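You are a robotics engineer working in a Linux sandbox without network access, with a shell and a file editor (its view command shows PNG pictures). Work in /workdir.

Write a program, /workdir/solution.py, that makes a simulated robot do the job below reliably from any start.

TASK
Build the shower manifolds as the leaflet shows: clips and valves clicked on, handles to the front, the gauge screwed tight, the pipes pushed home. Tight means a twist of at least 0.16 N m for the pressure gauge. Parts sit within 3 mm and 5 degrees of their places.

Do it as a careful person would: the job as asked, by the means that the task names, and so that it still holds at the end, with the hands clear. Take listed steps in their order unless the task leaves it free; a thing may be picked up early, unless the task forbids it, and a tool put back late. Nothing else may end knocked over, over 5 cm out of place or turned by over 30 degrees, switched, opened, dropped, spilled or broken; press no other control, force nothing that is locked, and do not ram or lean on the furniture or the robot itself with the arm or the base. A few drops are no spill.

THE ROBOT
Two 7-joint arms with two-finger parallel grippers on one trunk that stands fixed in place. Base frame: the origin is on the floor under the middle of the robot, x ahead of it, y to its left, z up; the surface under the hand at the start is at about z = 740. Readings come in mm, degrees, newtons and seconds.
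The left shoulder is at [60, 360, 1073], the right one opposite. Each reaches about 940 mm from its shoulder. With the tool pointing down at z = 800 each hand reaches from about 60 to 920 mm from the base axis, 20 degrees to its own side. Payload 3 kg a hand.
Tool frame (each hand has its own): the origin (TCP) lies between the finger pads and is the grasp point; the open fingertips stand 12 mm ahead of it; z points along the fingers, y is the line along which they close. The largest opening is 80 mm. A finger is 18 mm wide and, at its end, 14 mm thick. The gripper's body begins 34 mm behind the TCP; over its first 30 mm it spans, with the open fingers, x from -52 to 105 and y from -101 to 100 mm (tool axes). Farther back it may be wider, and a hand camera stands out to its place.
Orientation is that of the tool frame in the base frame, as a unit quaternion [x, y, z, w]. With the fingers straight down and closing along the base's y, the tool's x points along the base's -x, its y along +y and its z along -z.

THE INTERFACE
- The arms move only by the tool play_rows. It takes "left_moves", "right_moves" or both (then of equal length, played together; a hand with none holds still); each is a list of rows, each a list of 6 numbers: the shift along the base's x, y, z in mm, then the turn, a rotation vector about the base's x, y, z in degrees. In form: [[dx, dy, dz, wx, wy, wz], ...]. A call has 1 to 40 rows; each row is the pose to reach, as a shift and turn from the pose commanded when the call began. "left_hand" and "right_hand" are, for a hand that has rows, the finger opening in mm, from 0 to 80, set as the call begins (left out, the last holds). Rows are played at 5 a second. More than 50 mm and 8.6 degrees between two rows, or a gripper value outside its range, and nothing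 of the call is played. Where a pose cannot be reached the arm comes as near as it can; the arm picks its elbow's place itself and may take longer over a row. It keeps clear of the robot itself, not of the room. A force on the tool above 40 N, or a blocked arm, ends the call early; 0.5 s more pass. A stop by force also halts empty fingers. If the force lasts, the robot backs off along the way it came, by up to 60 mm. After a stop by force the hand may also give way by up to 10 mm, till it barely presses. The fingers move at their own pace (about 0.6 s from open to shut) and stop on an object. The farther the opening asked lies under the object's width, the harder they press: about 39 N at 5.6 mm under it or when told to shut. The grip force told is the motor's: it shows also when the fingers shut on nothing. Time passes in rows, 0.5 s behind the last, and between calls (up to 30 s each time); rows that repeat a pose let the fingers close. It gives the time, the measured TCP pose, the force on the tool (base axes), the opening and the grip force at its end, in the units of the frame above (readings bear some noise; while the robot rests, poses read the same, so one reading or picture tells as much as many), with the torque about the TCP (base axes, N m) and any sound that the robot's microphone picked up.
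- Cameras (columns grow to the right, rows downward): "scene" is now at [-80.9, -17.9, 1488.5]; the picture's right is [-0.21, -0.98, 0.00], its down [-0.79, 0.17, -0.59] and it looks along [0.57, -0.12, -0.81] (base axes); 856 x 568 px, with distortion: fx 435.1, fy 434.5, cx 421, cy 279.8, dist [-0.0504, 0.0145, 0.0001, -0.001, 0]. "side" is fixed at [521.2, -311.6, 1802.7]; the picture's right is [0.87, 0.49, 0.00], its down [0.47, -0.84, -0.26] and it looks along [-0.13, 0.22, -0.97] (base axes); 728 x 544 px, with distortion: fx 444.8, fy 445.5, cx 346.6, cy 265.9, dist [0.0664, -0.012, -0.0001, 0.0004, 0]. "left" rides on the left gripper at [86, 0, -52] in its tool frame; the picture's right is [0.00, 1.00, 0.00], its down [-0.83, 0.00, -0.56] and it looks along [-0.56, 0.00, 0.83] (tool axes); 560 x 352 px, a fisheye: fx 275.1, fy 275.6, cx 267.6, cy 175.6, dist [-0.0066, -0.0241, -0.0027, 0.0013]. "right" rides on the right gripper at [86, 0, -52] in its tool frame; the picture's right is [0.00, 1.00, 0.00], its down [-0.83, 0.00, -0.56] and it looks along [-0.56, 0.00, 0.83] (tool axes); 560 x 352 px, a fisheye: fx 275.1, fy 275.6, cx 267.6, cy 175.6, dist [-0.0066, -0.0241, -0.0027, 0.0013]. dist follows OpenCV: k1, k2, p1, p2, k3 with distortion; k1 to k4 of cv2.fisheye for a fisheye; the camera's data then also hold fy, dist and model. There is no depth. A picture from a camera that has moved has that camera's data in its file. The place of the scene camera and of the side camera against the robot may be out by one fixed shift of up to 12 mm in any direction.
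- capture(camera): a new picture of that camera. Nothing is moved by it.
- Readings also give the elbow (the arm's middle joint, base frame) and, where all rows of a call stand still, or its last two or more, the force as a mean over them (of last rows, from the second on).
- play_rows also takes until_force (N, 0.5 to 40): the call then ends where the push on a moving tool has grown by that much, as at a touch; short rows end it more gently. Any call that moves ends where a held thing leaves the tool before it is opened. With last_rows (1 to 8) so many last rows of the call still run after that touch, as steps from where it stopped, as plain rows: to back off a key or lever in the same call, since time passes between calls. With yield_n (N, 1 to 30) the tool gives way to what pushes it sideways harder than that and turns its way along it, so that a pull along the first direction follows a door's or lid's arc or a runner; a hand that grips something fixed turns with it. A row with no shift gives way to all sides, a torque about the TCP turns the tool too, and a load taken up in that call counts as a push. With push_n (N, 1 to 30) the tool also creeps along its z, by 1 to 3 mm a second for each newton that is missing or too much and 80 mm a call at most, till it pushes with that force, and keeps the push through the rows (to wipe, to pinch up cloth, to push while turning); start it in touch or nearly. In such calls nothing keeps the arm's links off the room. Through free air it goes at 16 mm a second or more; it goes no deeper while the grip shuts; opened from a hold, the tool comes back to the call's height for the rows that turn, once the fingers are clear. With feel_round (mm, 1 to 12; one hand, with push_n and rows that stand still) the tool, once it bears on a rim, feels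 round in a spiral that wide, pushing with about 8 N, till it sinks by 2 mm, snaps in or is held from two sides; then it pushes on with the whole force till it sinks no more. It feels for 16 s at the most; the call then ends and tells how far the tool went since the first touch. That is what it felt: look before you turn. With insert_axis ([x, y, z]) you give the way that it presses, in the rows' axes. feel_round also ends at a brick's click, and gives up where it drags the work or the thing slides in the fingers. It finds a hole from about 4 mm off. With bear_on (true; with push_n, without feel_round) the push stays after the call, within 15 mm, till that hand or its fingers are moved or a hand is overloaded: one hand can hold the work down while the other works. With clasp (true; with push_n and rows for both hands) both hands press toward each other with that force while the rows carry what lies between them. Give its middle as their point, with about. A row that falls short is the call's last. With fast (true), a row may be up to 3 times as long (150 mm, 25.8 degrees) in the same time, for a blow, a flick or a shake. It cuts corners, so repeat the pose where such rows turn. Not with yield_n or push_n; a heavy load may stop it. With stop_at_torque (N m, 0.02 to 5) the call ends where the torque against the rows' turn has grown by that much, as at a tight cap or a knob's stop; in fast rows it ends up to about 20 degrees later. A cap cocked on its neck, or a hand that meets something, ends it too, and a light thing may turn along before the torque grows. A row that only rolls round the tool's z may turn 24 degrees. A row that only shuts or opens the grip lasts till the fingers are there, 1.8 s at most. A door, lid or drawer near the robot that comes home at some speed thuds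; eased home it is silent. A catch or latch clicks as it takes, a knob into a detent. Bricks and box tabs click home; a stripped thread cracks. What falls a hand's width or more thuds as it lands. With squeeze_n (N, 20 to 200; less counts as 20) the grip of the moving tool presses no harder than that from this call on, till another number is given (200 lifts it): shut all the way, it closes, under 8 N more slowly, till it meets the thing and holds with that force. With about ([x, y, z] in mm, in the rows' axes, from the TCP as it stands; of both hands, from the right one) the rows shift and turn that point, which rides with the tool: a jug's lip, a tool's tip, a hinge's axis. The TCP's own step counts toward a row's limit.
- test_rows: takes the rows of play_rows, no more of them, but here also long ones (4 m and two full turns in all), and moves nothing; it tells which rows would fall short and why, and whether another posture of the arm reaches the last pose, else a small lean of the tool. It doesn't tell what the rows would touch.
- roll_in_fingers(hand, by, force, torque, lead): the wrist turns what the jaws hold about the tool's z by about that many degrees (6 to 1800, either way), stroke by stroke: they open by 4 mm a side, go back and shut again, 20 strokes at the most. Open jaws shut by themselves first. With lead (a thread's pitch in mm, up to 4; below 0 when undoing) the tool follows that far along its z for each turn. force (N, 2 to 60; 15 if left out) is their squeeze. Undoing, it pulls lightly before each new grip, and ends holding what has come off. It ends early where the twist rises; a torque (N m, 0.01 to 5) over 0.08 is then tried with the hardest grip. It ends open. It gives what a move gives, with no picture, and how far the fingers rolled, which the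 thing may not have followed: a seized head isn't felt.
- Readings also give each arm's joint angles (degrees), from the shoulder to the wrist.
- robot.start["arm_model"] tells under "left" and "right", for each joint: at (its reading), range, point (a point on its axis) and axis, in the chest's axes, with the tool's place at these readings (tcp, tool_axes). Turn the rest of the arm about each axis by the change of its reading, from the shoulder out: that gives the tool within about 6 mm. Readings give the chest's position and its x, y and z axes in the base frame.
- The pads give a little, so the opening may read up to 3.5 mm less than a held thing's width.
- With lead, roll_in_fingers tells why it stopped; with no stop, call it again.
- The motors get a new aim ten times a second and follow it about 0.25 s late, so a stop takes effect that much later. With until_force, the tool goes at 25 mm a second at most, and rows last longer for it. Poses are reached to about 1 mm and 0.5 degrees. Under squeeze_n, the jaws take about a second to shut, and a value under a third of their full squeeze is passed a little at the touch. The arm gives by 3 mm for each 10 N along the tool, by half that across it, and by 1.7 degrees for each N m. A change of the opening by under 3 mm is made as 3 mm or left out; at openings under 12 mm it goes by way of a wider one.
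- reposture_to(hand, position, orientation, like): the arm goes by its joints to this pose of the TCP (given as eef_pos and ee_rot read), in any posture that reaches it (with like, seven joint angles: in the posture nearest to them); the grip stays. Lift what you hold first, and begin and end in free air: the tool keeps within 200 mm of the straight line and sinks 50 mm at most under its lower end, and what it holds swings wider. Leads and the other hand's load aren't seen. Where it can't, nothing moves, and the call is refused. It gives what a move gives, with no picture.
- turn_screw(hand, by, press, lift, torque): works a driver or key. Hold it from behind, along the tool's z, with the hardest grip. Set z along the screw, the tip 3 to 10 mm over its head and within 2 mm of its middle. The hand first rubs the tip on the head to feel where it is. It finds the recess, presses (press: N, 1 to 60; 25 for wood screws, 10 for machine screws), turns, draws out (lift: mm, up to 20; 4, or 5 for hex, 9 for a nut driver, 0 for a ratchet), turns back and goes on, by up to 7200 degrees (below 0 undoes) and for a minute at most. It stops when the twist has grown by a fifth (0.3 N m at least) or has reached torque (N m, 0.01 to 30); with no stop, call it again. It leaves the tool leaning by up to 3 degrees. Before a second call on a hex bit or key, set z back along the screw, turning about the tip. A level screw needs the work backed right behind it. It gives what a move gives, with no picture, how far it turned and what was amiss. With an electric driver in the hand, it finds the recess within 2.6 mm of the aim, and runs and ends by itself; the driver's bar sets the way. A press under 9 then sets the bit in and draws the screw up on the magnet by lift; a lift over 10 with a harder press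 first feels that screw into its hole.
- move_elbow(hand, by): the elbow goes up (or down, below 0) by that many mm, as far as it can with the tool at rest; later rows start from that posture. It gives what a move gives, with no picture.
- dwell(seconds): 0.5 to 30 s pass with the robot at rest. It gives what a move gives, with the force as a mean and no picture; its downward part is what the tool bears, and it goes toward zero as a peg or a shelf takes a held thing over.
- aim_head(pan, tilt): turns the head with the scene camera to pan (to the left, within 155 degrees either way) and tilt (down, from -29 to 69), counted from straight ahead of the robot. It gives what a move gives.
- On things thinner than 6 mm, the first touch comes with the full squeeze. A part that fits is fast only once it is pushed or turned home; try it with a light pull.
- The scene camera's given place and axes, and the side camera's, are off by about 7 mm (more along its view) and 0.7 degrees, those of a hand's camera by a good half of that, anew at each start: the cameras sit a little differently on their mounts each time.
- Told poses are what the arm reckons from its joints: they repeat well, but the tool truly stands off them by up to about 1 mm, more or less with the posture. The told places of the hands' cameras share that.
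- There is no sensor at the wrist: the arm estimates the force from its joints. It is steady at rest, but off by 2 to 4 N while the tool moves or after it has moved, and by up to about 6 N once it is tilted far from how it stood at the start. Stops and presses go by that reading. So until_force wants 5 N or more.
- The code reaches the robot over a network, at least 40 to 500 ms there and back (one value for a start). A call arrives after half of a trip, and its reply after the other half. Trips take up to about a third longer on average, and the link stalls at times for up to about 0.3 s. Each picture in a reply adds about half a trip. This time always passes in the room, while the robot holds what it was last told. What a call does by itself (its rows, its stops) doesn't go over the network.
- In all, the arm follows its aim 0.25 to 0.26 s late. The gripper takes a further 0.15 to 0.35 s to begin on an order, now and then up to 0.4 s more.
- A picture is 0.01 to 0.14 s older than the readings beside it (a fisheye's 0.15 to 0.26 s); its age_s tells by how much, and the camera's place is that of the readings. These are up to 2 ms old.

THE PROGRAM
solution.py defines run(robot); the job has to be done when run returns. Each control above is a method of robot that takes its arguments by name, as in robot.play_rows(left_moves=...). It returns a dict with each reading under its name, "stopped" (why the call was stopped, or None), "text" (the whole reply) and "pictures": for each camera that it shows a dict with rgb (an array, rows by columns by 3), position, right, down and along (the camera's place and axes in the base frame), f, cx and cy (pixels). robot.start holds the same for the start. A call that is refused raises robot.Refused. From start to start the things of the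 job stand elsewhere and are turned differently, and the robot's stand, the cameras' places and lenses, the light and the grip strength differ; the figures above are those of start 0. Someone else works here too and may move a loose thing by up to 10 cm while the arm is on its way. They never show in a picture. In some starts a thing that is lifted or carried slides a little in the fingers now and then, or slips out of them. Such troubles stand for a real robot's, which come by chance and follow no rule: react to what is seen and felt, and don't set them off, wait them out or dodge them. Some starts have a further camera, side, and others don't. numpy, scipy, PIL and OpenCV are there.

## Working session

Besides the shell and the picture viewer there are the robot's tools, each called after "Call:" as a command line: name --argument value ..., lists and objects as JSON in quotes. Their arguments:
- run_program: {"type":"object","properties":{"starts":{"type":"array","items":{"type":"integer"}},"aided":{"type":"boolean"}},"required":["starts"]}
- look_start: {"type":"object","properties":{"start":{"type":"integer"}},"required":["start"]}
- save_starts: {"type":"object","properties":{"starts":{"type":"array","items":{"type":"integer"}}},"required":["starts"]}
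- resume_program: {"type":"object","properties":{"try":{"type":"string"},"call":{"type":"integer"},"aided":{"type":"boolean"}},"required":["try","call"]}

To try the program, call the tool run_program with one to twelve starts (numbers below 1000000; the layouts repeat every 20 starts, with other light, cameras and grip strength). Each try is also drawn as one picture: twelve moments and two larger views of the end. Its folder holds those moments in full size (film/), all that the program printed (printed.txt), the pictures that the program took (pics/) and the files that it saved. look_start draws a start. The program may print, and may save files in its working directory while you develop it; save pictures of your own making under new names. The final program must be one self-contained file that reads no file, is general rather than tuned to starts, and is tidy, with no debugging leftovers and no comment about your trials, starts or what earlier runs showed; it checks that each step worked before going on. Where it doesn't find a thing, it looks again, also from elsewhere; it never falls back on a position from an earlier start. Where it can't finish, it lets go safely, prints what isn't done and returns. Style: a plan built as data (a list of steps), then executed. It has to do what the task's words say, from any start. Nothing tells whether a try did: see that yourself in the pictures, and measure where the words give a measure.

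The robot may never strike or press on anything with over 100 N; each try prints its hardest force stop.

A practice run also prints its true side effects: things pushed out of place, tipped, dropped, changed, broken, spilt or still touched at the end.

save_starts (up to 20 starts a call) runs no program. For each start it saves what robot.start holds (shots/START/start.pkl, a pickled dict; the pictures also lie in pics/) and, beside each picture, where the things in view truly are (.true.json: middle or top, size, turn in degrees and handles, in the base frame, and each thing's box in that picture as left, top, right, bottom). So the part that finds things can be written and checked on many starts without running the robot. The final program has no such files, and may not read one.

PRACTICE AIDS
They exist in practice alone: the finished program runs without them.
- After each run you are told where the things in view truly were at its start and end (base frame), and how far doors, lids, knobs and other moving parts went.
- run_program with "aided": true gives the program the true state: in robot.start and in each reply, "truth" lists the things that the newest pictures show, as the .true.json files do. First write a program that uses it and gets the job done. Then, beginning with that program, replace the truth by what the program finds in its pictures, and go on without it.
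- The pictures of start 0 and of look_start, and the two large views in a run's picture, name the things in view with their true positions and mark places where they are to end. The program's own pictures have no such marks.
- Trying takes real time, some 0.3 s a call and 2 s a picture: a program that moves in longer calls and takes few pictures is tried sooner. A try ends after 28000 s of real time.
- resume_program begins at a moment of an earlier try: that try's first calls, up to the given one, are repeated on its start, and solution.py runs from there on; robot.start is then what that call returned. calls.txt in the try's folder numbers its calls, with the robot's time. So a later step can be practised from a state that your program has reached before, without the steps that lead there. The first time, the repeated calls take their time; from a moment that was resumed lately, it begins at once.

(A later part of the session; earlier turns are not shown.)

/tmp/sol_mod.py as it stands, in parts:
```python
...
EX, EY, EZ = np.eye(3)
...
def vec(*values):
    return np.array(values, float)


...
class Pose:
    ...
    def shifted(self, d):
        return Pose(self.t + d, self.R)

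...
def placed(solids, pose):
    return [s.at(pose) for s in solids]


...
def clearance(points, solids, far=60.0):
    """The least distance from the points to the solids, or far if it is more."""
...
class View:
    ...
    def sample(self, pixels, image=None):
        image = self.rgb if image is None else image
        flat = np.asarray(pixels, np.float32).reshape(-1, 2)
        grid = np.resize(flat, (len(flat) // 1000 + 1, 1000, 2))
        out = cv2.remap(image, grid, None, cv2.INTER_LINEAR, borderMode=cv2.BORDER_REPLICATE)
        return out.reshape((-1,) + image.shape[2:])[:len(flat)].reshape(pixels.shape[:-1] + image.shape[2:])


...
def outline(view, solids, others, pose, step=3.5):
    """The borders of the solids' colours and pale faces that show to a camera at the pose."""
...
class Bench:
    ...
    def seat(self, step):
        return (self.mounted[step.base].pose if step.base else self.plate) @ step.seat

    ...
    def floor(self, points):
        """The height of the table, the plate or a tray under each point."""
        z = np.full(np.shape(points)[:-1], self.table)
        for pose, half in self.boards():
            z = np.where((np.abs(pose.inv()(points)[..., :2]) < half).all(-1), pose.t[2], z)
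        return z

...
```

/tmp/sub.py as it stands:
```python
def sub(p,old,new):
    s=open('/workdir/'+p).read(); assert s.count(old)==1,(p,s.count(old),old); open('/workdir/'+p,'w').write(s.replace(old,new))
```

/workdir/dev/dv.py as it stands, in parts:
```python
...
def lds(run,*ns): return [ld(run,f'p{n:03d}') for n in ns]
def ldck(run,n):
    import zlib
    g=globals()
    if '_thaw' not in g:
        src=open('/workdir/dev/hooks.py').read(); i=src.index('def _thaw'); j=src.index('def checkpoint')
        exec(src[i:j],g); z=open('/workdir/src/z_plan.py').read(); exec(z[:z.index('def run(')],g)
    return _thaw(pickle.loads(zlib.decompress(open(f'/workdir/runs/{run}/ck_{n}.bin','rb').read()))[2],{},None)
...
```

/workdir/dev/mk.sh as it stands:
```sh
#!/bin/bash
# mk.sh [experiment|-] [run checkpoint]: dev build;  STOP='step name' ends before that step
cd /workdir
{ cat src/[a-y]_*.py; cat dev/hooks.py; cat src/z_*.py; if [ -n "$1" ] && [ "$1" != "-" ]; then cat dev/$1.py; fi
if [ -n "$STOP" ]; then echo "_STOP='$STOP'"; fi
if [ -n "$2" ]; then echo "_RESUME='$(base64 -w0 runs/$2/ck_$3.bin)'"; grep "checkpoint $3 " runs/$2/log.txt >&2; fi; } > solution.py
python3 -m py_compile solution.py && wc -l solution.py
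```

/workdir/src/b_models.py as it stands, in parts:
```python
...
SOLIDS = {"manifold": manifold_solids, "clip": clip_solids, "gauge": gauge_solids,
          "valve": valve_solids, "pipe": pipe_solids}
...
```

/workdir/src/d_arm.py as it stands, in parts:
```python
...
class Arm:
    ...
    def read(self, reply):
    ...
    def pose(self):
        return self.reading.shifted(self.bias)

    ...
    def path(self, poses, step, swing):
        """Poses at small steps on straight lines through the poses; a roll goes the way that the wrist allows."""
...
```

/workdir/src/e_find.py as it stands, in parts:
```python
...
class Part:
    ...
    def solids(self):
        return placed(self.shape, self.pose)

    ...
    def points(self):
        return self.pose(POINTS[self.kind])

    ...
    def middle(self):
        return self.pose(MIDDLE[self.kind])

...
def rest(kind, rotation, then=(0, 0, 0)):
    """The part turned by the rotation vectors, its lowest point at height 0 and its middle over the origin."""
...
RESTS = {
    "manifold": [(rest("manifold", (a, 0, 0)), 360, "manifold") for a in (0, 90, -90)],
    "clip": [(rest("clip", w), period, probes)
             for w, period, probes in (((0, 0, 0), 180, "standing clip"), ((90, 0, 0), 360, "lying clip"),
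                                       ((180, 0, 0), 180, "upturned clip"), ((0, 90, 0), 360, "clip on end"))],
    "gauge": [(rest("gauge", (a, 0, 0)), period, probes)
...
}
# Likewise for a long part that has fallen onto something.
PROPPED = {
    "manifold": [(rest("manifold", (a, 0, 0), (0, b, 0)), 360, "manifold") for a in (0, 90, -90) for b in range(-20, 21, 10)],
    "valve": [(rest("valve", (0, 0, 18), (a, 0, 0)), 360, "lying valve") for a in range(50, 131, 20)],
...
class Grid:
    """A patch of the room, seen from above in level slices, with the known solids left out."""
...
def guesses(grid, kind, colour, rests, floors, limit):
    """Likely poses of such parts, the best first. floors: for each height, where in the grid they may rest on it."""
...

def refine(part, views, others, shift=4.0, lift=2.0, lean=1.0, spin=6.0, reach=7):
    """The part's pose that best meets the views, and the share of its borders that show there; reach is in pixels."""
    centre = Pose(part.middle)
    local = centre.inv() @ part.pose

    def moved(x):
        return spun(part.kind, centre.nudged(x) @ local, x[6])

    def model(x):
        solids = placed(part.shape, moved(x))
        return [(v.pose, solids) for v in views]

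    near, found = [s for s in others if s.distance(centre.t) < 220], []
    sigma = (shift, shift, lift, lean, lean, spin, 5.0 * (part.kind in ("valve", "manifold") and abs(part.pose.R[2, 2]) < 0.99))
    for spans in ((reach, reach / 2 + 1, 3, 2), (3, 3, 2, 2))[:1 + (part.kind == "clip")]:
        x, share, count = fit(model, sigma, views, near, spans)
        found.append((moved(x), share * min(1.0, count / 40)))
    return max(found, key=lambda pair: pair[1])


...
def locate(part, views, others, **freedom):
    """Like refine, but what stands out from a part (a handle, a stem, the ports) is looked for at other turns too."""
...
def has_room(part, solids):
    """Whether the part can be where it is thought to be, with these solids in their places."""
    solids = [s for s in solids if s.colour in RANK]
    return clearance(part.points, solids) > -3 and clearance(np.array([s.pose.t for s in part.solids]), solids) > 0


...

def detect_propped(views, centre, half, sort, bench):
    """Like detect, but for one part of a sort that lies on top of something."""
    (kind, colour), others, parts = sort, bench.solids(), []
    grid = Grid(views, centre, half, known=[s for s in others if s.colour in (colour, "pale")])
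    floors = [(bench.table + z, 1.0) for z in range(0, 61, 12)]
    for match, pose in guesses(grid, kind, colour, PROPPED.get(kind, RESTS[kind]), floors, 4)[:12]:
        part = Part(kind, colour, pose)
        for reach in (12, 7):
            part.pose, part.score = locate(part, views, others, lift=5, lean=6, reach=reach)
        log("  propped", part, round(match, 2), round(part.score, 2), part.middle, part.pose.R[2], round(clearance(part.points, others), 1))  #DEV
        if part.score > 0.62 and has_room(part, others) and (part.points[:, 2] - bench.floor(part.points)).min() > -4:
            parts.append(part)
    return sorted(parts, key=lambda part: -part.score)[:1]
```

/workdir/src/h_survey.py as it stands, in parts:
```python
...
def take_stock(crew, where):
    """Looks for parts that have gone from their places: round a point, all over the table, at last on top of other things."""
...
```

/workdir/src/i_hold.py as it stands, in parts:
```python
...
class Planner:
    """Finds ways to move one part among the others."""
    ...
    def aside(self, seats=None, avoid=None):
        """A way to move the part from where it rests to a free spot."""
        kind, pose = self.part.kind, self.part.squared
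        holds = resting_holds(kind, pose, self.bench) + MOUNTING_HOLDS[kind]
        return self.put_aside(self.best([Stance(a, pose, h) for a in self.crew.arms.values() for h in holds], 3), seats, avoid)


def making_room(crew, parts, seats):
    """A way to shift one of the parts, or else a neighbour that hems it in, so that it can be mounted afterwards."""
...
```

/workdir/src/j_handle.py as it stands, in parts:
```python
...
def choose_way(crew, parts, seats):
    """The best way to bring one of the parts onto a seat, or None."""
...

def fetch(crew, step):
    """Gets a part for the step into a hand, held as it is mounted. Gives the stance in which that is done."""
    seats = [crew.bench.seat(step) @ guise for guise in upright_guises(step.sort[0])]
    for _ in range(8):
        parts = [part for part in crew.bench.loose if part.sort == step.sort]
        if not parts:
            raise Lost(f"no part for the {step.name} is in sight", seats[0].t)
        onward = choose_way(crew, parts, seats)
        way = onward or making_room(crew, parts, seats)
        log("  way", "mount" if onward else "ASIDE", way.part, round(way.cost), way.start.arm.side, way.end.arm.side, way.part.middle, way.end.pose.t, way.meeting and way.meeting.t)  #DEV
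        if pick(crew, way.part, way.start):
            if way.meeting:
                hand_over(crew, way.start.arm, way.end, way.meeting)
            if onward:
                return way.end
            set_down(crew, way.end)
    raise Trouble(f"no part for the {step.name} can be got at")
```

View /tmp/a.png

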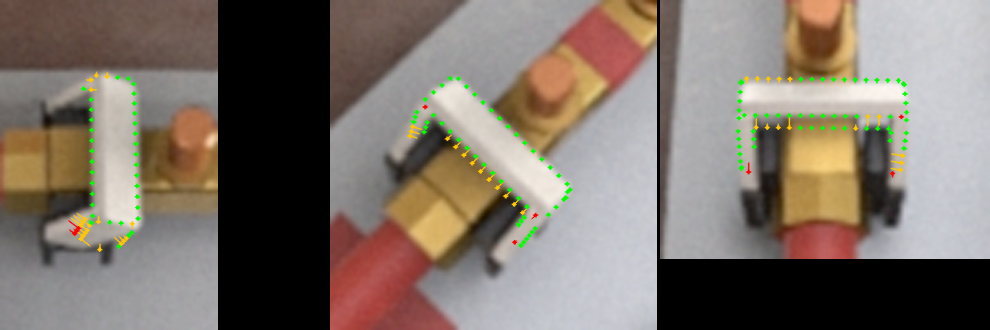

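```bash
cd /workdir && python3 - <<'E'
exec(open('/tmp/sub.py').read())
f='src/e_find.py'
sub(f,'''# Likewise for a long part that has fallen onto something.
PROPPED = {
''','''# Likewise for a part that has fallen onto something.
PROPPED = {
    "gauge": RESTS["gauge"],
    "clip": RESTS["clip"] + [(rest("clip", (30, 0, 0)), 360, "standing clip")],
''')
s=open('/workdir/'+f).read()
i=s.index('def detect_propped')
s=s[:i]+'''def detect_propped(views, centre, half, sort, bench):
    """Like detect, but for one part of a sort that lies on top of something."""
    (kind, colour), others, found = sort, bench.solids(), []
    grid = Grid(views, centre, half, known=[s for s in others if s.colour in (colour, "pale")])
    floors = [(bench.table + z, 1.0) for z in range(0, 61, 12)]
    parts = [Part(kind, colour, pose) for _, pose in guesses(grid, kind, colour, PROPPED[kind], floors, 12)]
    for part in [part for part in parts if clearance(part.points, others) > -7][:12]:
        for reach in (12, 7):
            part.pose, part.score = locate(part, views, others, lift=5, lean=6, reach=reach)
        log("  propped", part, round(part.score, 2), part.middle, part.pose.R[2], round(clearance(part.points, others), 1))  #DEV
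        if part.score > 0.62 and has_room(part, others) and (part.points[:, 2] - bench.floor(part.points)).min() > -4:
            found.append(part)
    return sorted(found, key=lambda part: -part.score)[:1]


'''
open('/workdir/'+f,'w').write(s)
E
python3 - <<'E'
exec(open('/workdir/dev/dv.py').read())
log=lambda *a:None
b=ldck('040_start512',7).bench; b.loose=[p for p in b.loose if p.middle[0]<740]
for ns in ((34,35,36),(37,38,39),(40,41,42)): print([(p.score,p.middle,p.pose.R[2]) for p in detect_propped(lds('040_start512',*ns),(556,0),(210,210),('clip','white'),b)])
b=ldck('037_start412',3).bench
for ns in ((21,22,23),(24,25,26)): print([(p.score,p.middle,p.pose.R[2]) for p in detect_propped(lds('037_start412',*ns),(540,230),(210,210),('manifold','red'),b)])
E
cat > dev/e18.py <<'E'
_run=run
def run(robot):
    global dev_start
    crew=dev_start(robot); b=crew.bench
    b.loose=[p for p in b.loose if p.middle[0]<740]
    take_stock(crew,vec(556,33,800))
    dev_start=lambda r:crew
    _run(robot)
E
STOP='red valve 1' dev/mk.sh e18 040_start512 7
```

```text
[(0.8833333333333333, array([555.51,  25.82, 784.03]), array([0.02, 0.61, 0.79]))]
[(0.7604790419161677, array([555.8 ,  26.45, 784.2 ]), array([0.04, 0.66, 0.75]))]
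[(0.7999999999999999, array([445.39, -58.54, 806.43]), array([0.  , 0.28, 0.96]))]
[(0.8082706766917294, array([573.54, 210.3 , 796.44]), array([-0.29,  0.01,  0.96]))]
[(0.8253588516746412, array([573.01, 210.14, 797.3 ]), array([-0.28, -0.  ,  0.96]))]
2358 solution.py== checkpoint 7 call 178 picture 47 real 411 cpu 35
```

Call:
resume_program --try "040_start512" --call 178

```text
start 512: the program ran to its end; ended at 943 s after 334 calls; force stops 0; side effects: none; picture: runs/041_start512/film.png
truly, at the start (base frame, mm): hot manifold middle [526.0, 334.0, 785.0], turned 0.0 degrees; red pipe tail middle [595.0, -340.0, 797.0], turned -88.0 degrees; red pipe tail middle [598.0, -415.0, 797.0], turned -88.0 degrees; cold manifold middle [526.0, 253.0, 785.0], turned 0.0 degrees; blue pipe tail middle [520.0, -342.0, 797.0], turned -88.0 degrees; blue pipe tail middle [523.0, -417.0, 797.0], turned -88.0 degrees; blue pipe tail middle [525.0, -492.0, 797.0], turned -88.0 degrees; red push-fit valve middle [437.0, -345.0, 784.0], turned -88.0 degrees; red push-fit valve middle [440.0, -420.0, 784.0], turned -88.0 degrees; blue push-fit valve middle [358.0, -348.0, 784.0], turned -88.0 degrees; blue push-fit valve middle [360.0, -423.0, 784.0], turned -88.0 degrees; blue push-fit valve middle [363.0, -498.0, 784.0], turned -88.0 degrees; saddle clip middle [412.0, 176.0, 767.0], turned -90.0 degrees; saddle clip middle [492.0, 176.0, 767.0], turned -90.0 degrees; saddle clip middle [572.0, 176.0, 767.0], turned -90.0 degrees; saddle clip middle [652.0, 176.0, 767.0], turned -90.0 degrees
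truly, at the end (base frame, mm): hot manifold middle [556.0, -40.0, 784.0], turned -90.0 degrees; red pipe tail middle [595.0, -340.0, 797.0], turned -88.0 degrees; red pipe tail middle [598.0, -415.0, 797.0], turned -88.0 degrees; cold manifold middle [445.0, -40.0, 784.0], turned -90.0 degrees; blue pipe tail middle [520.0, -342.0, 797.0], turned -88.0 degrees; blue pipe tail middle [523.0, -417.0, 797.0], turned -88.0 degrees; blue pipe tail middle [525.0, -492.0, 797.0], turned -88.0 degrees; red push-fit valve middle [437.0, -345.0, 784.0], turned -88.0 degrees; red push-fit valve middle [440.0, -420.0, 784.0], turned -88.0 degrees; blue push-fit valve middle [358.0, -348.0, 784.0], turned -88.0 degrees; blue push-fit valve middle [360.0, -423.0, 784.0], turned -88.0 degrees; blue push-fit valve middle [363.0, -498.0, 784.0], turned -88.0 degrees; saddle clip middle [445.0, 32.0, 777.0], turned -90.0 degrees; saddle clip middle [555.0, 27.0, 783.0], turned -90.0 degrees; saddle clip middle [502.0, 97.0, 762.0], turned -90.0 degrees; saddle clip middle [548.0, 181.0, 767.0], turned 150.0 degrees
hot left clip: the clip does not go onto its seat
hot left clip: the clip does not go onto its seat
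hot left clip: the clip does not go onto its seat
hot left clip: the clip does not go onto its seat
hot left clip: the clip does not go onto its seat
hot left clip: the clip does not go onto its seat
hot left clip: the clip does not go onto its seat
hot left clip: the clip does not go onto its seat
not done: hot left clip, cold right clip, hot right clip, gauge, red valve 1, red valve 2, blue valve 1, blue valve 2, blue valve 3, check before the pipes, red pipe 1, red pipe 2, blue pipe 1, blue pipe 2, blue pipe 3, final check, clearing the hands
```

```bash
cd /workdir && python3 - <<'E'
exec(open('/tmp/sub.py').read())
f='src/j_handle.py'
sub(f,'''def fetch(crew, step):''','''def lying_on_seat(bench, step):
    """The loose parts that take up the room of the step's part."""
    kind, colour = step.sort
    room = [s for up in (0, 25) for s in placed(SOLIDS[kind](colour), bench.seat(step).shifted(up * EZ))]
    return [part for part in bench.loose if clearance(part.points, room) < 1]


def fetch(crew, step):''')
sub(f,'''        onward = choose_way(crew, parts, seats)
        way = onward or making_room(crew, parts, seats)
''','''        blocking = lying_on_seat(crew.bench, step)
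        parts = [part for part in parts if part in blocking][:1] or parts
        clearing = (Planner(crew, part).aside(avoid=seats[0].t) for part in blocking if part not in parts)
        way = next(filter(None, clearing), None)
        onward = None if way else choose_way(crew, parts, seats)
        way = way or onward or making_room(crew, parts, seats)
''')
E
python3 - <<'E'
exec(open('/workdir/dev/dv.py').read())
log=lambda *a:None
def pale(part,views,others):
    rgb=np.vstack([v.sample(b.pixels-2*b.normal) for v in views for b in [outline(v,part.solids,others+v.blockers,v.pose)] if len(b.u)])
    r=rgb.min(1)/rgb.max(1); return np.percentile(r,[25,50]).round(2)
T=[]
for run in sorted(glob.glob('/workdir/runs/03[0179]_start*')):
    run=os.path.basename(run); b=ldck(run,2).bench; vs=lds(run,14,15,16)
    for p in b.loose:
        if p.kind=='clip':
            try: T.append(pale(p,vs,b.solids(p)))
            except ValueError: pass
print(np.percentile(T,[0,2,10,50],axis=0).T)
b=ldck('040_start512',7).bench; f=[p for p in b.loose if p.middle[0]>740][0]; b.loose.remove(f); print('leaflet',pale(f,lds('040_start512',46,47),b.solids()))
for ns in ((34,35,36),(37,38,39),(40,41,42)):
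    vs=lds('040_start512',*ns); print([(p.score,pale(p,vs,b.solids())) for p in detect_propped(vs,(556,0),(210,210),('clip','white'),b)])
b=ldck('040_start511',10).bench; f=[p for p in b.loose if p.middle[1]>540][0]; print('shirt',pale(f,lds('040_start511',73,74,75),b.solids(f)))
E
```

```text
[[0.59 0.65 0.69 0.75]
 [0.77 0.81 0.83 0.89]]
leaflet [0.66 0.88]
[(0.8833333333333333, array([0.87, 0.89]))]
[(0.7604790419161677, array([0.83, 0.87]))]
[(0.7999999999999999, array([0.26, 0.5 ]))]
shirt [0.36 0.42]
```

```bash
cd /workdir && python3 - <<'E'
exec(open('/tmp/sub.py').read())
f='src/e_find.py'
sub(f,'''def refine(part, views, others, shift''','''def paleness(solids, views, others):
    """How free of colour the views are just inside the borders of the solids, from 0 to 1."""
    borders = [outline(view, solids, others + view.blockers, view.pose) for view in views]
    rgb = [colour for view, b in zip(views, borders) if len(b.u) for colour in view.sample(b.pixels - 2 * b.normal)]
    return float(np.median(np.min(rgb, 1) / (np.max(rgb, 1) + 1))) if rgb else 0.0


def refine(part, views, others, shift''')
sub(f,'''        found.append((moved(x), share * min(1.0, count / 40)))
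''','''        if part.kind == "clip":
            share *= min(1.0, paleness(placed(part.shape, moved(x)), views, near) / 0.68)
        found.append((moved(x), share * min(1.0, count / 40)))
''')
E
STOP='red valve 1' dev/mk.sh e18 040_start512 7
```

```text
2378 solution.py== checkpoint 7 call 178 picture 47 real 411 cpu 35
```

Call:
resume_program --try "040_start512" --call 178

```text
start 512: the program ran to its end; ended at 744 s after 204 calls; force stops 0; side effects: none; picture: runs/042_start512/film.png
truly, at the start (base frame, mm): hot manifold middle [526.0, 334.0, 785.0], turned 0.0 degrees; red pipe tail middle [595.0, -340.0, 797.0], turned -88.0 degrees; red pipe tail middle [598.0, -415.0, 797.0], turned -88.0 degrees; cold manifold middle [526.0, 253.0, 785.0], turned 0.0 degrees; blue pipe tail middle [520.0, -342.0, 797.0], turned -88.0 degrees; blue pipe tail middle [523.0, -417.0, 797.0], turned -88.0 degrees; blue pipe tail middle [525.0, -492.0, 797.0], turned -88.0 degrees; red push-fit valve middle [437.0, -345.0, 784.0], turned -88.0 degrees; red push-fit valve middle [440.0, -420.0, 784.0], turned -88.0 degrees; blue push-fit valve middle [358.0, -348.0, 784.0], turned -88.0 degrees; blue push-fit valve middle [360.0, -423.0, 784.0], turned -88.0 degrees; blue push-fit valve middle [363.0, -498.0, 784.0], turned -88.0 degrees; saddle clip middle [412.0, 176.0, 767.0], turned -90.0 degrees; saddle clip middle [492.0, 176.0, 767.0], turned -90.0 degrees; saddle clip middle [572.0, 176.0, 767.0], turned -90.0 degrees; saddle clip middle [652.0, 176.0, 767.0], turned -90.0 degrees
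truly, at the end (base frame, mm): hot manifold middle [555.0, -40.0, 784.0], turned -90.0 degrees; red pipe tail middle [595.0, -340.0, 797.0], turned -88.0 degrees; red pipe tail middle [598.0, -415.0, 797.0], turned -88.0 degrees; cold manifold middle [445.0, -40.0, 784.0], turned -90.0 degrees; blue pipe tail middle [520.0, -342.0, 797.0], turned -88.0 degrees; blue pipe tail middle [523.0, -417.0, 797.0], turned -88.0 degrees; blue pipe tail middle [525.0, -492.0, 797.0], turned -88.0 degrees; red push-fit valve middle [437.0, -345.0, 784.0], turned -88.0 degrees; red push-fit valve middle [440.0, -420.0, 784.0], turned -88.0 degrees; blue push-fit valve middle [358.0, -348.0, 784.0], turned -88.0 degrees; blue push-fit valve middle [360.0, -423.0, 784.0], turned -88.0 degrees; blue push-fit valve middle [363.0, -498.0, 784.0], turned -88.0 degrees; saddle clip middle [445.0, 32.0, 777.0], turned -90.0 degrees; saddle clip middle [555.0, 32.0, 777.0], turned -91.0 degrees; saddle clip middle [555.0, -152.0, 777.0], turned 89.0 degrees; saddle clip middle [445.0, -152.0, 777.0], turned 90.0 degrees
```

```bash
cd /workdir && dev/mk.sh e17 && cp -r src /tmp/src_bak2
```

```text
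2399 solution.py
```

Call:
run_program --starts '[516,517,518,519,505,511]'

```text
start 516: the program ran to its end; ended at 864 s after 516 calls; force stops 1, the hardest at 40 N; side effects: none; picture: runs/043_start516/film.png
truly, at the start (base frame, mm): hot manifold middle [476.0, 334.0, 785.0], turned -1.0 degrees; red pipe tail middle [598.0, -334.0, 797.0], turned -90.0 degrees; red pipe tail middle [599.0, -409.0, 797.0], turned -90.0 degrees; cold manifold middle [475.0, 253.0, 785.0], turned -1.0 degrees; blue pipe tail middle [523.0, -334.0, 797.0], turned -90.0 degrees; blue pipe tail middle [524.0, -409.0, 797.0], turned -90.0 degrees; blue pipe tail middle [525.0, -484.0, 797.0], turned -90.0 degrees; red push-fit valve middle [441.0, -335.0, 784.0], turned -90.0 degrees; red push-fit valve middle [441.0, -410.0, 784.0], turned -90.0 degrees; blue push-fit valve middle [361.0, -336.0, 784.0], turned -90.0 degrees; blue push-fit valve middle [361.0, -411.0, 784.0], turned -90.0 degrees; blue push-fit valve middle [362.0, -486.0, 784.0], turned -90.0 degrees; saddle clip middle [360.0, 179.0, 767.0], turned -91.0 degrees; saddle clip middle [440.0, 177.0, 767.0], turned -91.0 degrees; saddle clip middle [503.0, 170.0, 760.0], turned 54.0 degrees; saddle clip middle [600.0, 174.0, 767.0], turned -91.0 degrees
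truly, at the end (base frame, mm): hot manifold middle [555.0, -40.0, 784.0], turned -90.0 degrees; red pipe tail middle [555.0, -5.0, 876.0], turned -89.0 degrees; red pipe tail middle [554.0, -61.0, 876.0], turned -59.0 degrees; cold manifold middle [445.0, -38.0, 784.0], turned -90.0 degrees; blue pipe tail middle [446.0, -4.0, 876.0], turned -119.0 degrees; blue pipe tail middle [445.0, -115.0, 876.0], turned -73.0 degrees; blue pipe tail middle [445.0, -60.0, 876.0], turned -120.0 degrees; red push-fit valve middle [547.0, -6.0, 821.0], turned -90.0 degrees; red push-fit valve middle [547.0, -61.0, 821.0], turned -90.0 degrees; blue push-fit valve middle [437.0, -115.0, 821.0], turned -89.0 degrees; blue push-fit valve middle [438.0, -59.0, 821.0], turned -91.0 degrees; blue push-fit valve middle [438.0, -4.0, 821.0], turned -90.0 degrees; saddle clip middle [445.0, 32.0, 777.0], turned -90.0 degrees; saddle clip middle [445.0, -152.0, 777.0], turned -89.0 degrees; saddle clip middle [555.0, -152.0, 777.0], turned 90.0 degrees; saddle clip middle [555.0, 32.0, 777.0], turned -91.0 degrees
cold manifold: the blue manifold slipped out of the fingers
cold left clip: the clip slipped out of the fingers
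red valve 2: the red valve slipped out of the fingers
blue valve 2: the blue valve slipped out of the fingers
blue valve 3: the blue valve slipped out of the fingers
red pipe 2: the red pipe slipped out of the fingers
blue pipe 1: the blue pipe slipped out of the fingers
blue pipe 3: the blue pipe slipped out of the fingers

start 517: the program ran to its end; ended at 1478 s after 940 calls; force stops 0; side effects: none; picture: runs/043_start517/film.png
truly, at the start (base frame, mm): hot manifold middle [484.0, 283.0, 785.0], turned -2.0 degrees; red pipe tail middle [607.0, -367.0, 797.0], turned -91.0 degrees; red pipe tail middle [607.0, -442.0, 797.0], turned -91.0 degrees; cold manifold middle [481.0, 202.0, 785.0], turned -2.0 degrees; blue pipe tail middle [532.0, -366.0, 797.0], turned -91.0 degrees; blue pipe tail middle [532.0, -441.0, 797.0], turned -91.0 degrees; blue pipe tail middle [531.0, -516.0, 797.0], turned -91.0 degrees; red push-fit valve middle [450.0, -365.0, 784.0], turned -91.0 degrees; red push-fit valve middle [449.0, -440.0, 784.0], turned -91.0 degrees; blue push-fit valve middle [370.0, -364.0, 784.0], turned -91.0 degrees; blue push-fit valve middle [370.0, -473.0, 763.0], turned -118.0 degrees; blue push-fit valve middle [368.0, -514.0, 784.0], turned -91.0 degrees; saddle clip middle [365.0, 128.0, 767.0], turned -92.0 degrees; saddle clip middle [445.0, 126.0, 767.0], turned -92.0 degrees; saddle clip middle [543.0, 141.0, 760.0], turned 125.0 degrees; saddle clip middle [605.0, 122.0, 767.0], turned -92.0 degrees
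truly, at the end (base frame, mm): hot manifold middle [555.0, -90.0, 784.0], turned -90.0 degrees; red pipe tail middle [680.0, -190.0, 748.0], turned 40.0 degrees; red pipe tail middle [555.0, -56.0, 876.0], turned -90.0 degrees; cold manifold middle [445.0, -89.0, 784.0], turned -90.0 degrees; blue pipe tail middle [534.0, -366.0, 797.0], turned -91.0 degrees; blue pipe tail middle [533.0, -441.0, 797.0], turned -91.0 degrees; blue pipe tail middle [532.0, -516.0, 797.0], turned -91.0 degrees; red push-fit valve middle [547.0, -111.0, 821.0], turned -90.0 degrees; red push-fit valve middle [547.0, -56.0, 821.0], turned -89.0 degrees; blue push-fit valve middle [437.0, -165.0, 821.0], turned -90.0 degrees; blue push-fit valve middle [437.0, -111.0, 821.0], turned -89.0 degrees; blue push-fit valve middle [437.0, -55.0, 821.0], turned -90.0 degrees; saddle clip middle [445.0, -202.0, 777.0], turned -90.0 degrees; saddle clip middle [445.0, -18.0, 777.0], turned -89.0 degrees; saddle clip middle [555.0, -202.0, 777.0], turned 91.0 degrees; saddle clip middle [555.0, -18.0, 777.0], turned -90.0 degrees
cold manifold: the blue manifold slipped out of the fingers
cold right clip: the clip is not where it was
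blue valve 2: the blue valve slipped out of the fingers
blue valve 3: the blue valve slipped out of the fingers
red pipe 2: the red pipe slipped out of the fingers
red pipe 2: no hand can get at a red pipe
red pipe 2: no hand can get at a red pipe
red pipe 2: no hand can get at a red pipe
red pipe 2: no hand can get at a red pipe
red pipe 2: no hand can get at a red pipe
red pipe 2: no hand can get at a red pipe
red pipe 2: the red pipe is not where it was
not done: red pipe 2, blue pipe 1, blue pipe 2, blue pipe 3, final check, clearing the hands

start 518: the program ran to its end; ended at 1012 s after 536 calls; force stops 1, the hardest at 40 N; side effects: none; picture: runs/043_start518/film.png
truly, at the start (base frame, mm): hot manifold middle [430.0, 336.0, 785.0], turned 0.0 degrees; red pipe tail middle [533.0, -324.0, 797.0], turned -89.0 degrees; red pipe tail middle [533.0, -399.0, 797.0], turned -89.0 degrees; cold manifold middle [430.0, 255.0, 785.0], turned 0.0 degrees; blue pipe tail middle [458.0, -324.0, 797.0], turned -89.0 degrees; blue pipe tail middle [458.0, -399.0, 797.0], turned -89.0 degrees; blue pipe tail middle [459.0, -474.0, 797.0], turned -89.0 degrees; red push-fit valve middle [359.0, -340.0, 763.0], turned 98.0 degrees; red push-fit valve middle [376.0, -400.0, 784.0], turned -89.0 degrees; blue push-fit valve middle [295.0, -326.0, 784.0], turned -89.0 degrees; blue push-fit valve middle [296.0, -401.0, 784.0], turned -89.0 degrees; blue push-fit valve middle [297.0, -476.0, 784.0], turned -89.0 degrees; saddle clip middle [316.0, 178.0, 767.0], turned -90.0 degrees; saddle clip middle [396.0, 178.0, 767.0], turned -90.0 degrees; saddle clip middle [476.0, 178.0, 767.0], turned -90.0 degrees; saddle clip middle [556.0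, 179.0, 767.0], turned -90.0 degrees
truly, at the end (base frame, mm): hot manifold middle [505.0, -39.0, 784.0], turned -90.0 degrees; red pipe tail middle [505.0, -6.0, 876.0], turned -90.0 degrees; red pipe tail middle [505.0, -61.0, 876.0], turned -89.0 degrees; cold manifold middle [395.0, -40.0, 784.0], turned -90.0 degrees; blue pipe tail middle [396.0, -116.0, 876.0], turned 118.0 degrees; blue pipe tail middle [396.0, -62.0, 876.0], turned -121.0 degrees; blue pipe tail middle [396.0, -6.0, 876.0], turned -90.0 degrees; red push-fit valve middle [497.0, -60.0, 821.0], turned -90.0 degrees; red push-fit valve middle [497.0, -5.0, 821.0], turned -91.0 degrees; blue push-fit valve middle [388.0, -6.0, 821.0], turned -91.0 degrees; blue push-fit valve middle [388.0, -117.0, 821.0], turned -90.0 degrees; blue push-fit valve middle [388.0, -61.0, 821.0], turned -90.0 degrees; saddle clip middle [505.0, -152.0, 777.0], turned -90.0 degrees; saddle clip middle [395.0, 32.0, 778.0], turned -90.0 degrees; saddle clip middle [395.0, -152.0, 777.0], turned 90.0 degrees; saddle clip middle [505.0, 32.0, 777.0], turned -90.0 degrees
cold manifold: a clip is not where it was
hot right clip: the clip slipped out of the fingers
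not sure: something popped, and no clip has clicked again
gauge: the gauge slipped out of the fingers
red valve 1: the red valve slipped out of the fingers
blue pipe 2: the blue pipe slipped out of the fingers

start 519: the program ran to its end; ended at 1101 s after 661 calls; force stops 1, the hardest at 40 N; side effects: none; picture: runs/043_start519/film.png
truly, at the start (base frame, mm): hot manifold middle [532.0, 375.0, 785.0], turned 0.0 degrees; red pipe tail middle [638.0, -255.0, 797.0], turned -89.0 degrees; red pipe tail middle [640.0, -330.0, 797.0], turned -89.0 degrees; cold manifold middle [532.0, 294.0, 785.0], turned 0.0 degrees; blue pipe tail middle [563.0, -257.0, 797.0], turned -89.0 degrees; blue pipe tail middle [565.0, -332.0, 797.0], turned -89.0 degrees; blue pipe tail middle [567.0, -407.0, 797.0], turned -89.0 degrees; red push-fit valve middle [471.0, -236.0, 763.0], turned 14.0 degrees; red push-fit valve middle [482.0, -334.0, 784.0], turned -89.0 degrees; blue push-fit valve middle [400.0, -261.0, 784.0], turned -89.0 degrees; blue push-fit valve middle [402.0, -336.0, 784.0], turned -89.0 degrees; blue push-fit valve middle [404.0, -411.0, 784.0], turned -89.0 degrees; saddle clip middle [418.0, 217.0, 767.0], turned -90.0 degrees; saddle clip middle [498.0, 217.0, 767.0], turned -90.0 degrees; saddle clip middle [578.0, 217.0, 767.0], turned -90.0 degrees; saddle clip middle [658.0, 217.0, 767.0], turned -90.0 degrees
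truly, at the end (base frame, mm): hot manifold middle [605.0, 11.0, 784.0], turned -90.0 degrees; red pipe tail middle [605.0, -11.0, 876.0], turned -89.0 degrees; red pipe tail middle [606.0, 45.0, 876.0], turned -89.0 degrees; cold manifold middle [495.0, 12.0, 784.0], turned -90.0 degrees; blue pipe tail middle [496.0, 47.0, 876.0], turned -89.0 degrees; blue pipe tail middle [496.0, -10.0, 876.0], turned -89.0 degrees; blue pipe tail middle [495.0, -63.0, 876.0], turned -120.0 degrees; red push-fit valve middle [597.0, -10.0, 821.0], turned -90.0 degrees; red push-fit valve middle [597.0, 45.0, 821.0], turned -90.0 degrees; blue push-fit valve middle [488.0, 46.0, 821.0], turned -91.0 degrees; blue push-fit valve middle [488.0, -64.0, 821.0], turned -91.0 degrees; blue push-fit valve middle [488.0, -9.0, 821.0], turned -91.0 degrees; saddle clip middle [605.0, 82.0, 777.0], turned -90.0 degrees; saddle clip middle [495.0, -102.0, 777.0], turned 90.0 degrees; saddle clip middle [605.0, -102.0, 777.0], turned 91.0 degrees; saddle clip middle [495.0, 82.0, 777.0], turned -91.0 degrees
hot manifold: the red manifold slipped out of the fingers
gauge: the gauge slipped out of the fingers
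gauge: no part for the gauge is in sight
red valve 2: the red valve slipped out of the fingers
blue pipe 3: the blue pipe slipped out of the fingers

start 505: the program ran to its end; ended at 1181 s after 685 calls; force stops 0; side effects: none; picture: runs/043_start505/film.png
truly, at the start (base frame, mm): hot manifold middle [534.0, 388.0, 785.0], turned 0.0 degrees; red pipe tail middle [634.0, -236.0, 797.0], turned -89.0 degrees; red pipe tail middle [635.0, -311.0, 797.0], turned -89.0 degrees; cold manifold middle [534.0, 307.0, 785.0], turned 0.0 degrees; blue pipe tail middle [559.0, -237.0, 797.0], turned -89.0 degrees; blue pipe tail middle [560.0, -312.0, 797.0], turned -89.0 degrees; blue pipe tail middle [560.0, -387.0, 797.0], turned -89.0 degrees; red push-fit valve middle [476.0, -238.0, 784.0], turned -89.0 degrees; red push-fit valve middle [477.0, -313.0, 784.0], turned -89.0 degrees; blue push-fit valve middle [396.0, -238.0, 784.0], turned -89.0 degrees; blue push-fit valve middle [397.0, -313.0, 784.0], turned -89.0 degrees; blue push-fit valve middle [389.0, -429.0, 759.0], turned -90.0 degrees; saddle clip middle [424.0, 215.0, 760.0], turned -169.0 degrees; saddle clip middle [500.0, 230.0, 767.0], turned -90.0 degrees; saddle clip middle [580.0, 230.0, 767.0], turned -90.0 degrees; saddle clip middle [675.0, 217.0, 760.0], turned 144.0 degrees
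truly, at the end (base frame, mm): hot manifold middle [605.0, 12.0, 784.0], turned -90.0 degrees; red pipe tail middle [606.0, -10.0, 876.0], turned -89.0 degrees; red pipe tail middle [606.0, 45.0, 876.0], turned -119.0 degrees; cold manifold middle [495.0, 12.0, 784.0], turned -90.0 degrees; blue pipe tail middle [496.0, -65.0, 876.0], turned -90.0 degrees; blue pipe tail middle [496.0, -9.0, 876.0], turned -119.0 degrees; blue pipe tail middle [495.0, 46.0, 876.0], turned -121.0 degrees; red push-fit valve middle [597.0, 46.0, 821.0], turned -90.0 degrees; red push-fit valve middle [598.0, -10.0, 821.0], turned -89.0 degrees; blue push-fit valve middle [487.0, 46.0, 821.0], turned -91.0 degrees; blue push-fit valve middle [487.0, -9.0, 821.0], turned -89.0 degrees; blue push-fit valve middle [487.0, -64.0, 821.0], turned -90.0 degrees; saddle clip middle [495.0, -102.0, 777.0], turned 90.0 degrees; saddle clip middle [605.0, 82.0, 777.0], turned 90.0 degrees; saddle clip middle [495.0, 82.0, 777.0], turned 90.0 degrees; saddle clip middle [605.0, -102.0, 777.0], turned 90.0 degrees
cold left clip: the clip slipped out of the fingers
hot left clip: the clip slipped out of the fingers
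red valve 2: the red valve slipped out of the fingers
blue valve 2: the blue valve slipped out of the fingers
red pipe 1: the red pipe slipped out of the fingers
red pipe 2: no hand can get at a red pipe
red pipe 2: no hand can get at a red pipe
red pipe 2: no hand can get at a red pipe

start 511: the program ran to its end; ended at 779 s after 476 calls; force stops 0; side effects: none; picture: runs/043_start511/film.png
truly, at the start (base frame, mm): hot manifold middle [523.0, 336.0, 785.0], turned -1.0 degrees; red pipe tail middle [606.0, -331.0, 797.0], turned -91.0 degrees; red pipe tail middle [605.0, -406.0, 797.0], turned -91.0 degrees; cold manifold middle [522.0, 255.0, 785.0], turned -1.0 degrees; blue pipe tail middle [531.0, -330.0, 797.0], turned -91.0 degrees; blue pipe tail middle [530.0, -405.0, 797.0], turned -91.0 degrees; blue pipe tail middle [529.0, -480.0, 797.0], turned -91.0 degrees; red push-fit valve middle [448.0, -329.0, 784.0], turned -91.0 degrees; red push-fit valve middle [447.0, -404.0, 784.0], turned -91.0 degrees; blue push-fit valve middle [368.0, -328.0, 784.0], turned -91.0 degrees; blue push-fit valve middle [367.0, -403.0, 784.0], turned -91.0 degrees; blue push-fit valve middle [366.0, -478.0, 784.0], turned -91.0 degrees; saddle clip middle [407.0, 179.0, 767.0], turned -91.0 degrees; saddle clip middle [487.0, 178.0, 767.0], turned -91.0 degrees; saddle clip middle [563.0, 166.0, 760.0], turned 48.0 degrees; saddle clip middle [647.0, 176.0, 767.0], turned -91.0 degrees
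truly, at the end (base frame, mm): hot manifold middle [555.0, -40.0, 784.0], turned -90.0 degrees; red pipe tail middle [557.0, -5.0, 876.0], turned -90.0 degrees; red pipe tail middle [556.0, -62.0, 876.0], turned -122.0 degrees; cold manifold middle [445.0, -40.0, 784.0], turned -90.0 degrees; blue pipe tail middle [446.0, -117.0, 876.0], turned -59.0 degrees; blue pipe tail middle [446.0, -61.0, 876.0], turned -60.0 degrees; blue pipe tail middle [446.0, -7.0, 876.0], turned -121.0 degrees; red push-fit valve middle [548.0, -6.0, 821.0], turned -90.0 degrees; red push-fit valve middle [548.0, -61.0, 821.0], turned -91.0 degrees; blue push-fit valve middle [438.0, -116.0, 821.0], turned -89.0 degrees; blue push-fit valve middle [438.0, -61.0, 821.0], turned -90.0 degrees; blue push-fit valve middle [438.0, -6.0, 821.0], turned -91.0 degrees; saddle clip middle [445.0, 32.0, 777.0], turned -90.0 degrees; saddle clip middle [555.0, 32.0, 777.0], turned 90.0 degrees; saddle clip middle [445.0, -152.0, 777.0], turned 90.0 degrees; saddle clip middle [555.0, -152.0, 777.0], turned 90.0 degrees
hot manifold: the red manifold slipped out of the fingers
hot left clip: the clip slipped out of the fingers
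red pipe 2: the red pipe slipped out of the fingers
blue pipe 1: the blue pipe slipped out of the fingers
blue pipe 2: the blue pipe slipped out of the fingers
blue pipe 3: the blue pipe slipped out of the fingers
```

```bash
cd /workdir && ls runs | tail -20 && wc -l src/*.py && cat dev/final.sh
```

```text
039_start506
039_start507
039_start508
039_start509
040_start510
040_start511
040_start512
040_start513
040_start514
040_start515
041_start512
042_start512
043_start505
043_start511
043_start516
043_start517
043_start518
043_start519
stub
tmp
   209 src/a_geom.py
   108 src/b_models.py
   185 src/c_vision.py
   230 src/d_arm.py
   352 src/e_find.py
   108 src/f_bench.py
   137 src/g_move.py
   119 src/h_survey.py
   285 src/i_hold.py
   228 src/j_handle.py
   284 src/k_mount.py
    59 src/z_plan.py
  2304 total
#!/bin/bash
cd /workdir
cat src/*.py | grep -v '#DEV' > solution.py
python3 -m py_compile solution.py && wc -l solution.py
grep -nE '\blog\(|note_|dev_|truth' solution.py | grep -v 'np\.log'
python3 - <<'P'
import ast,re,collections
s=open('/workdir/solution.py').read(); t=ast.parse(s)
words=collections.Counter(re.findall(r'[A-Za-z_]\w*',s))
defs=set()
for n in ast.walk(t):
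    if isinstance(n,(ast.FunctionDef,ast.ClassDef)): defs.add(n.name)
    if isinstance(n,ast.Name) and isinstance(n.ctx,ast.Store): defs.add(n.id)
print('once:',sorted(d for d in defs if words[d]==1))
st={n.attr for n in ast.walk(t) if isinstance(n,ast.Attribute) and isinstance(n.ctx,ast.Store)}
ld={n.attr for n in ast.walk(t) if isinstance(n,ast.Attribute) and isinstance(n.ctx,ast.Load)}
print('attrs never read:',st-ld)
for f in ast.walk(t):
    if isinstance(f,ast.FunctionDef):
        S={n.id for n in ast.walk(f) if isinstance(n,ast.Name) and isinstance(n.ctx,ast.Store)}|{a.arg for a in f.args.args}
        L={n.id for n in ast.walk(f) if isinstance(n,ast.Name) and isinstance(n.ctx,ast.Load)}
        u={x for x in S-L if not x.startswith('_') and x!='self'}
        if u: print('unused in',f.name,u)
print('long:',[(i+1,len(l)) for i,l in enumerate(s.split('\n')) if len(l)>130])
P
```

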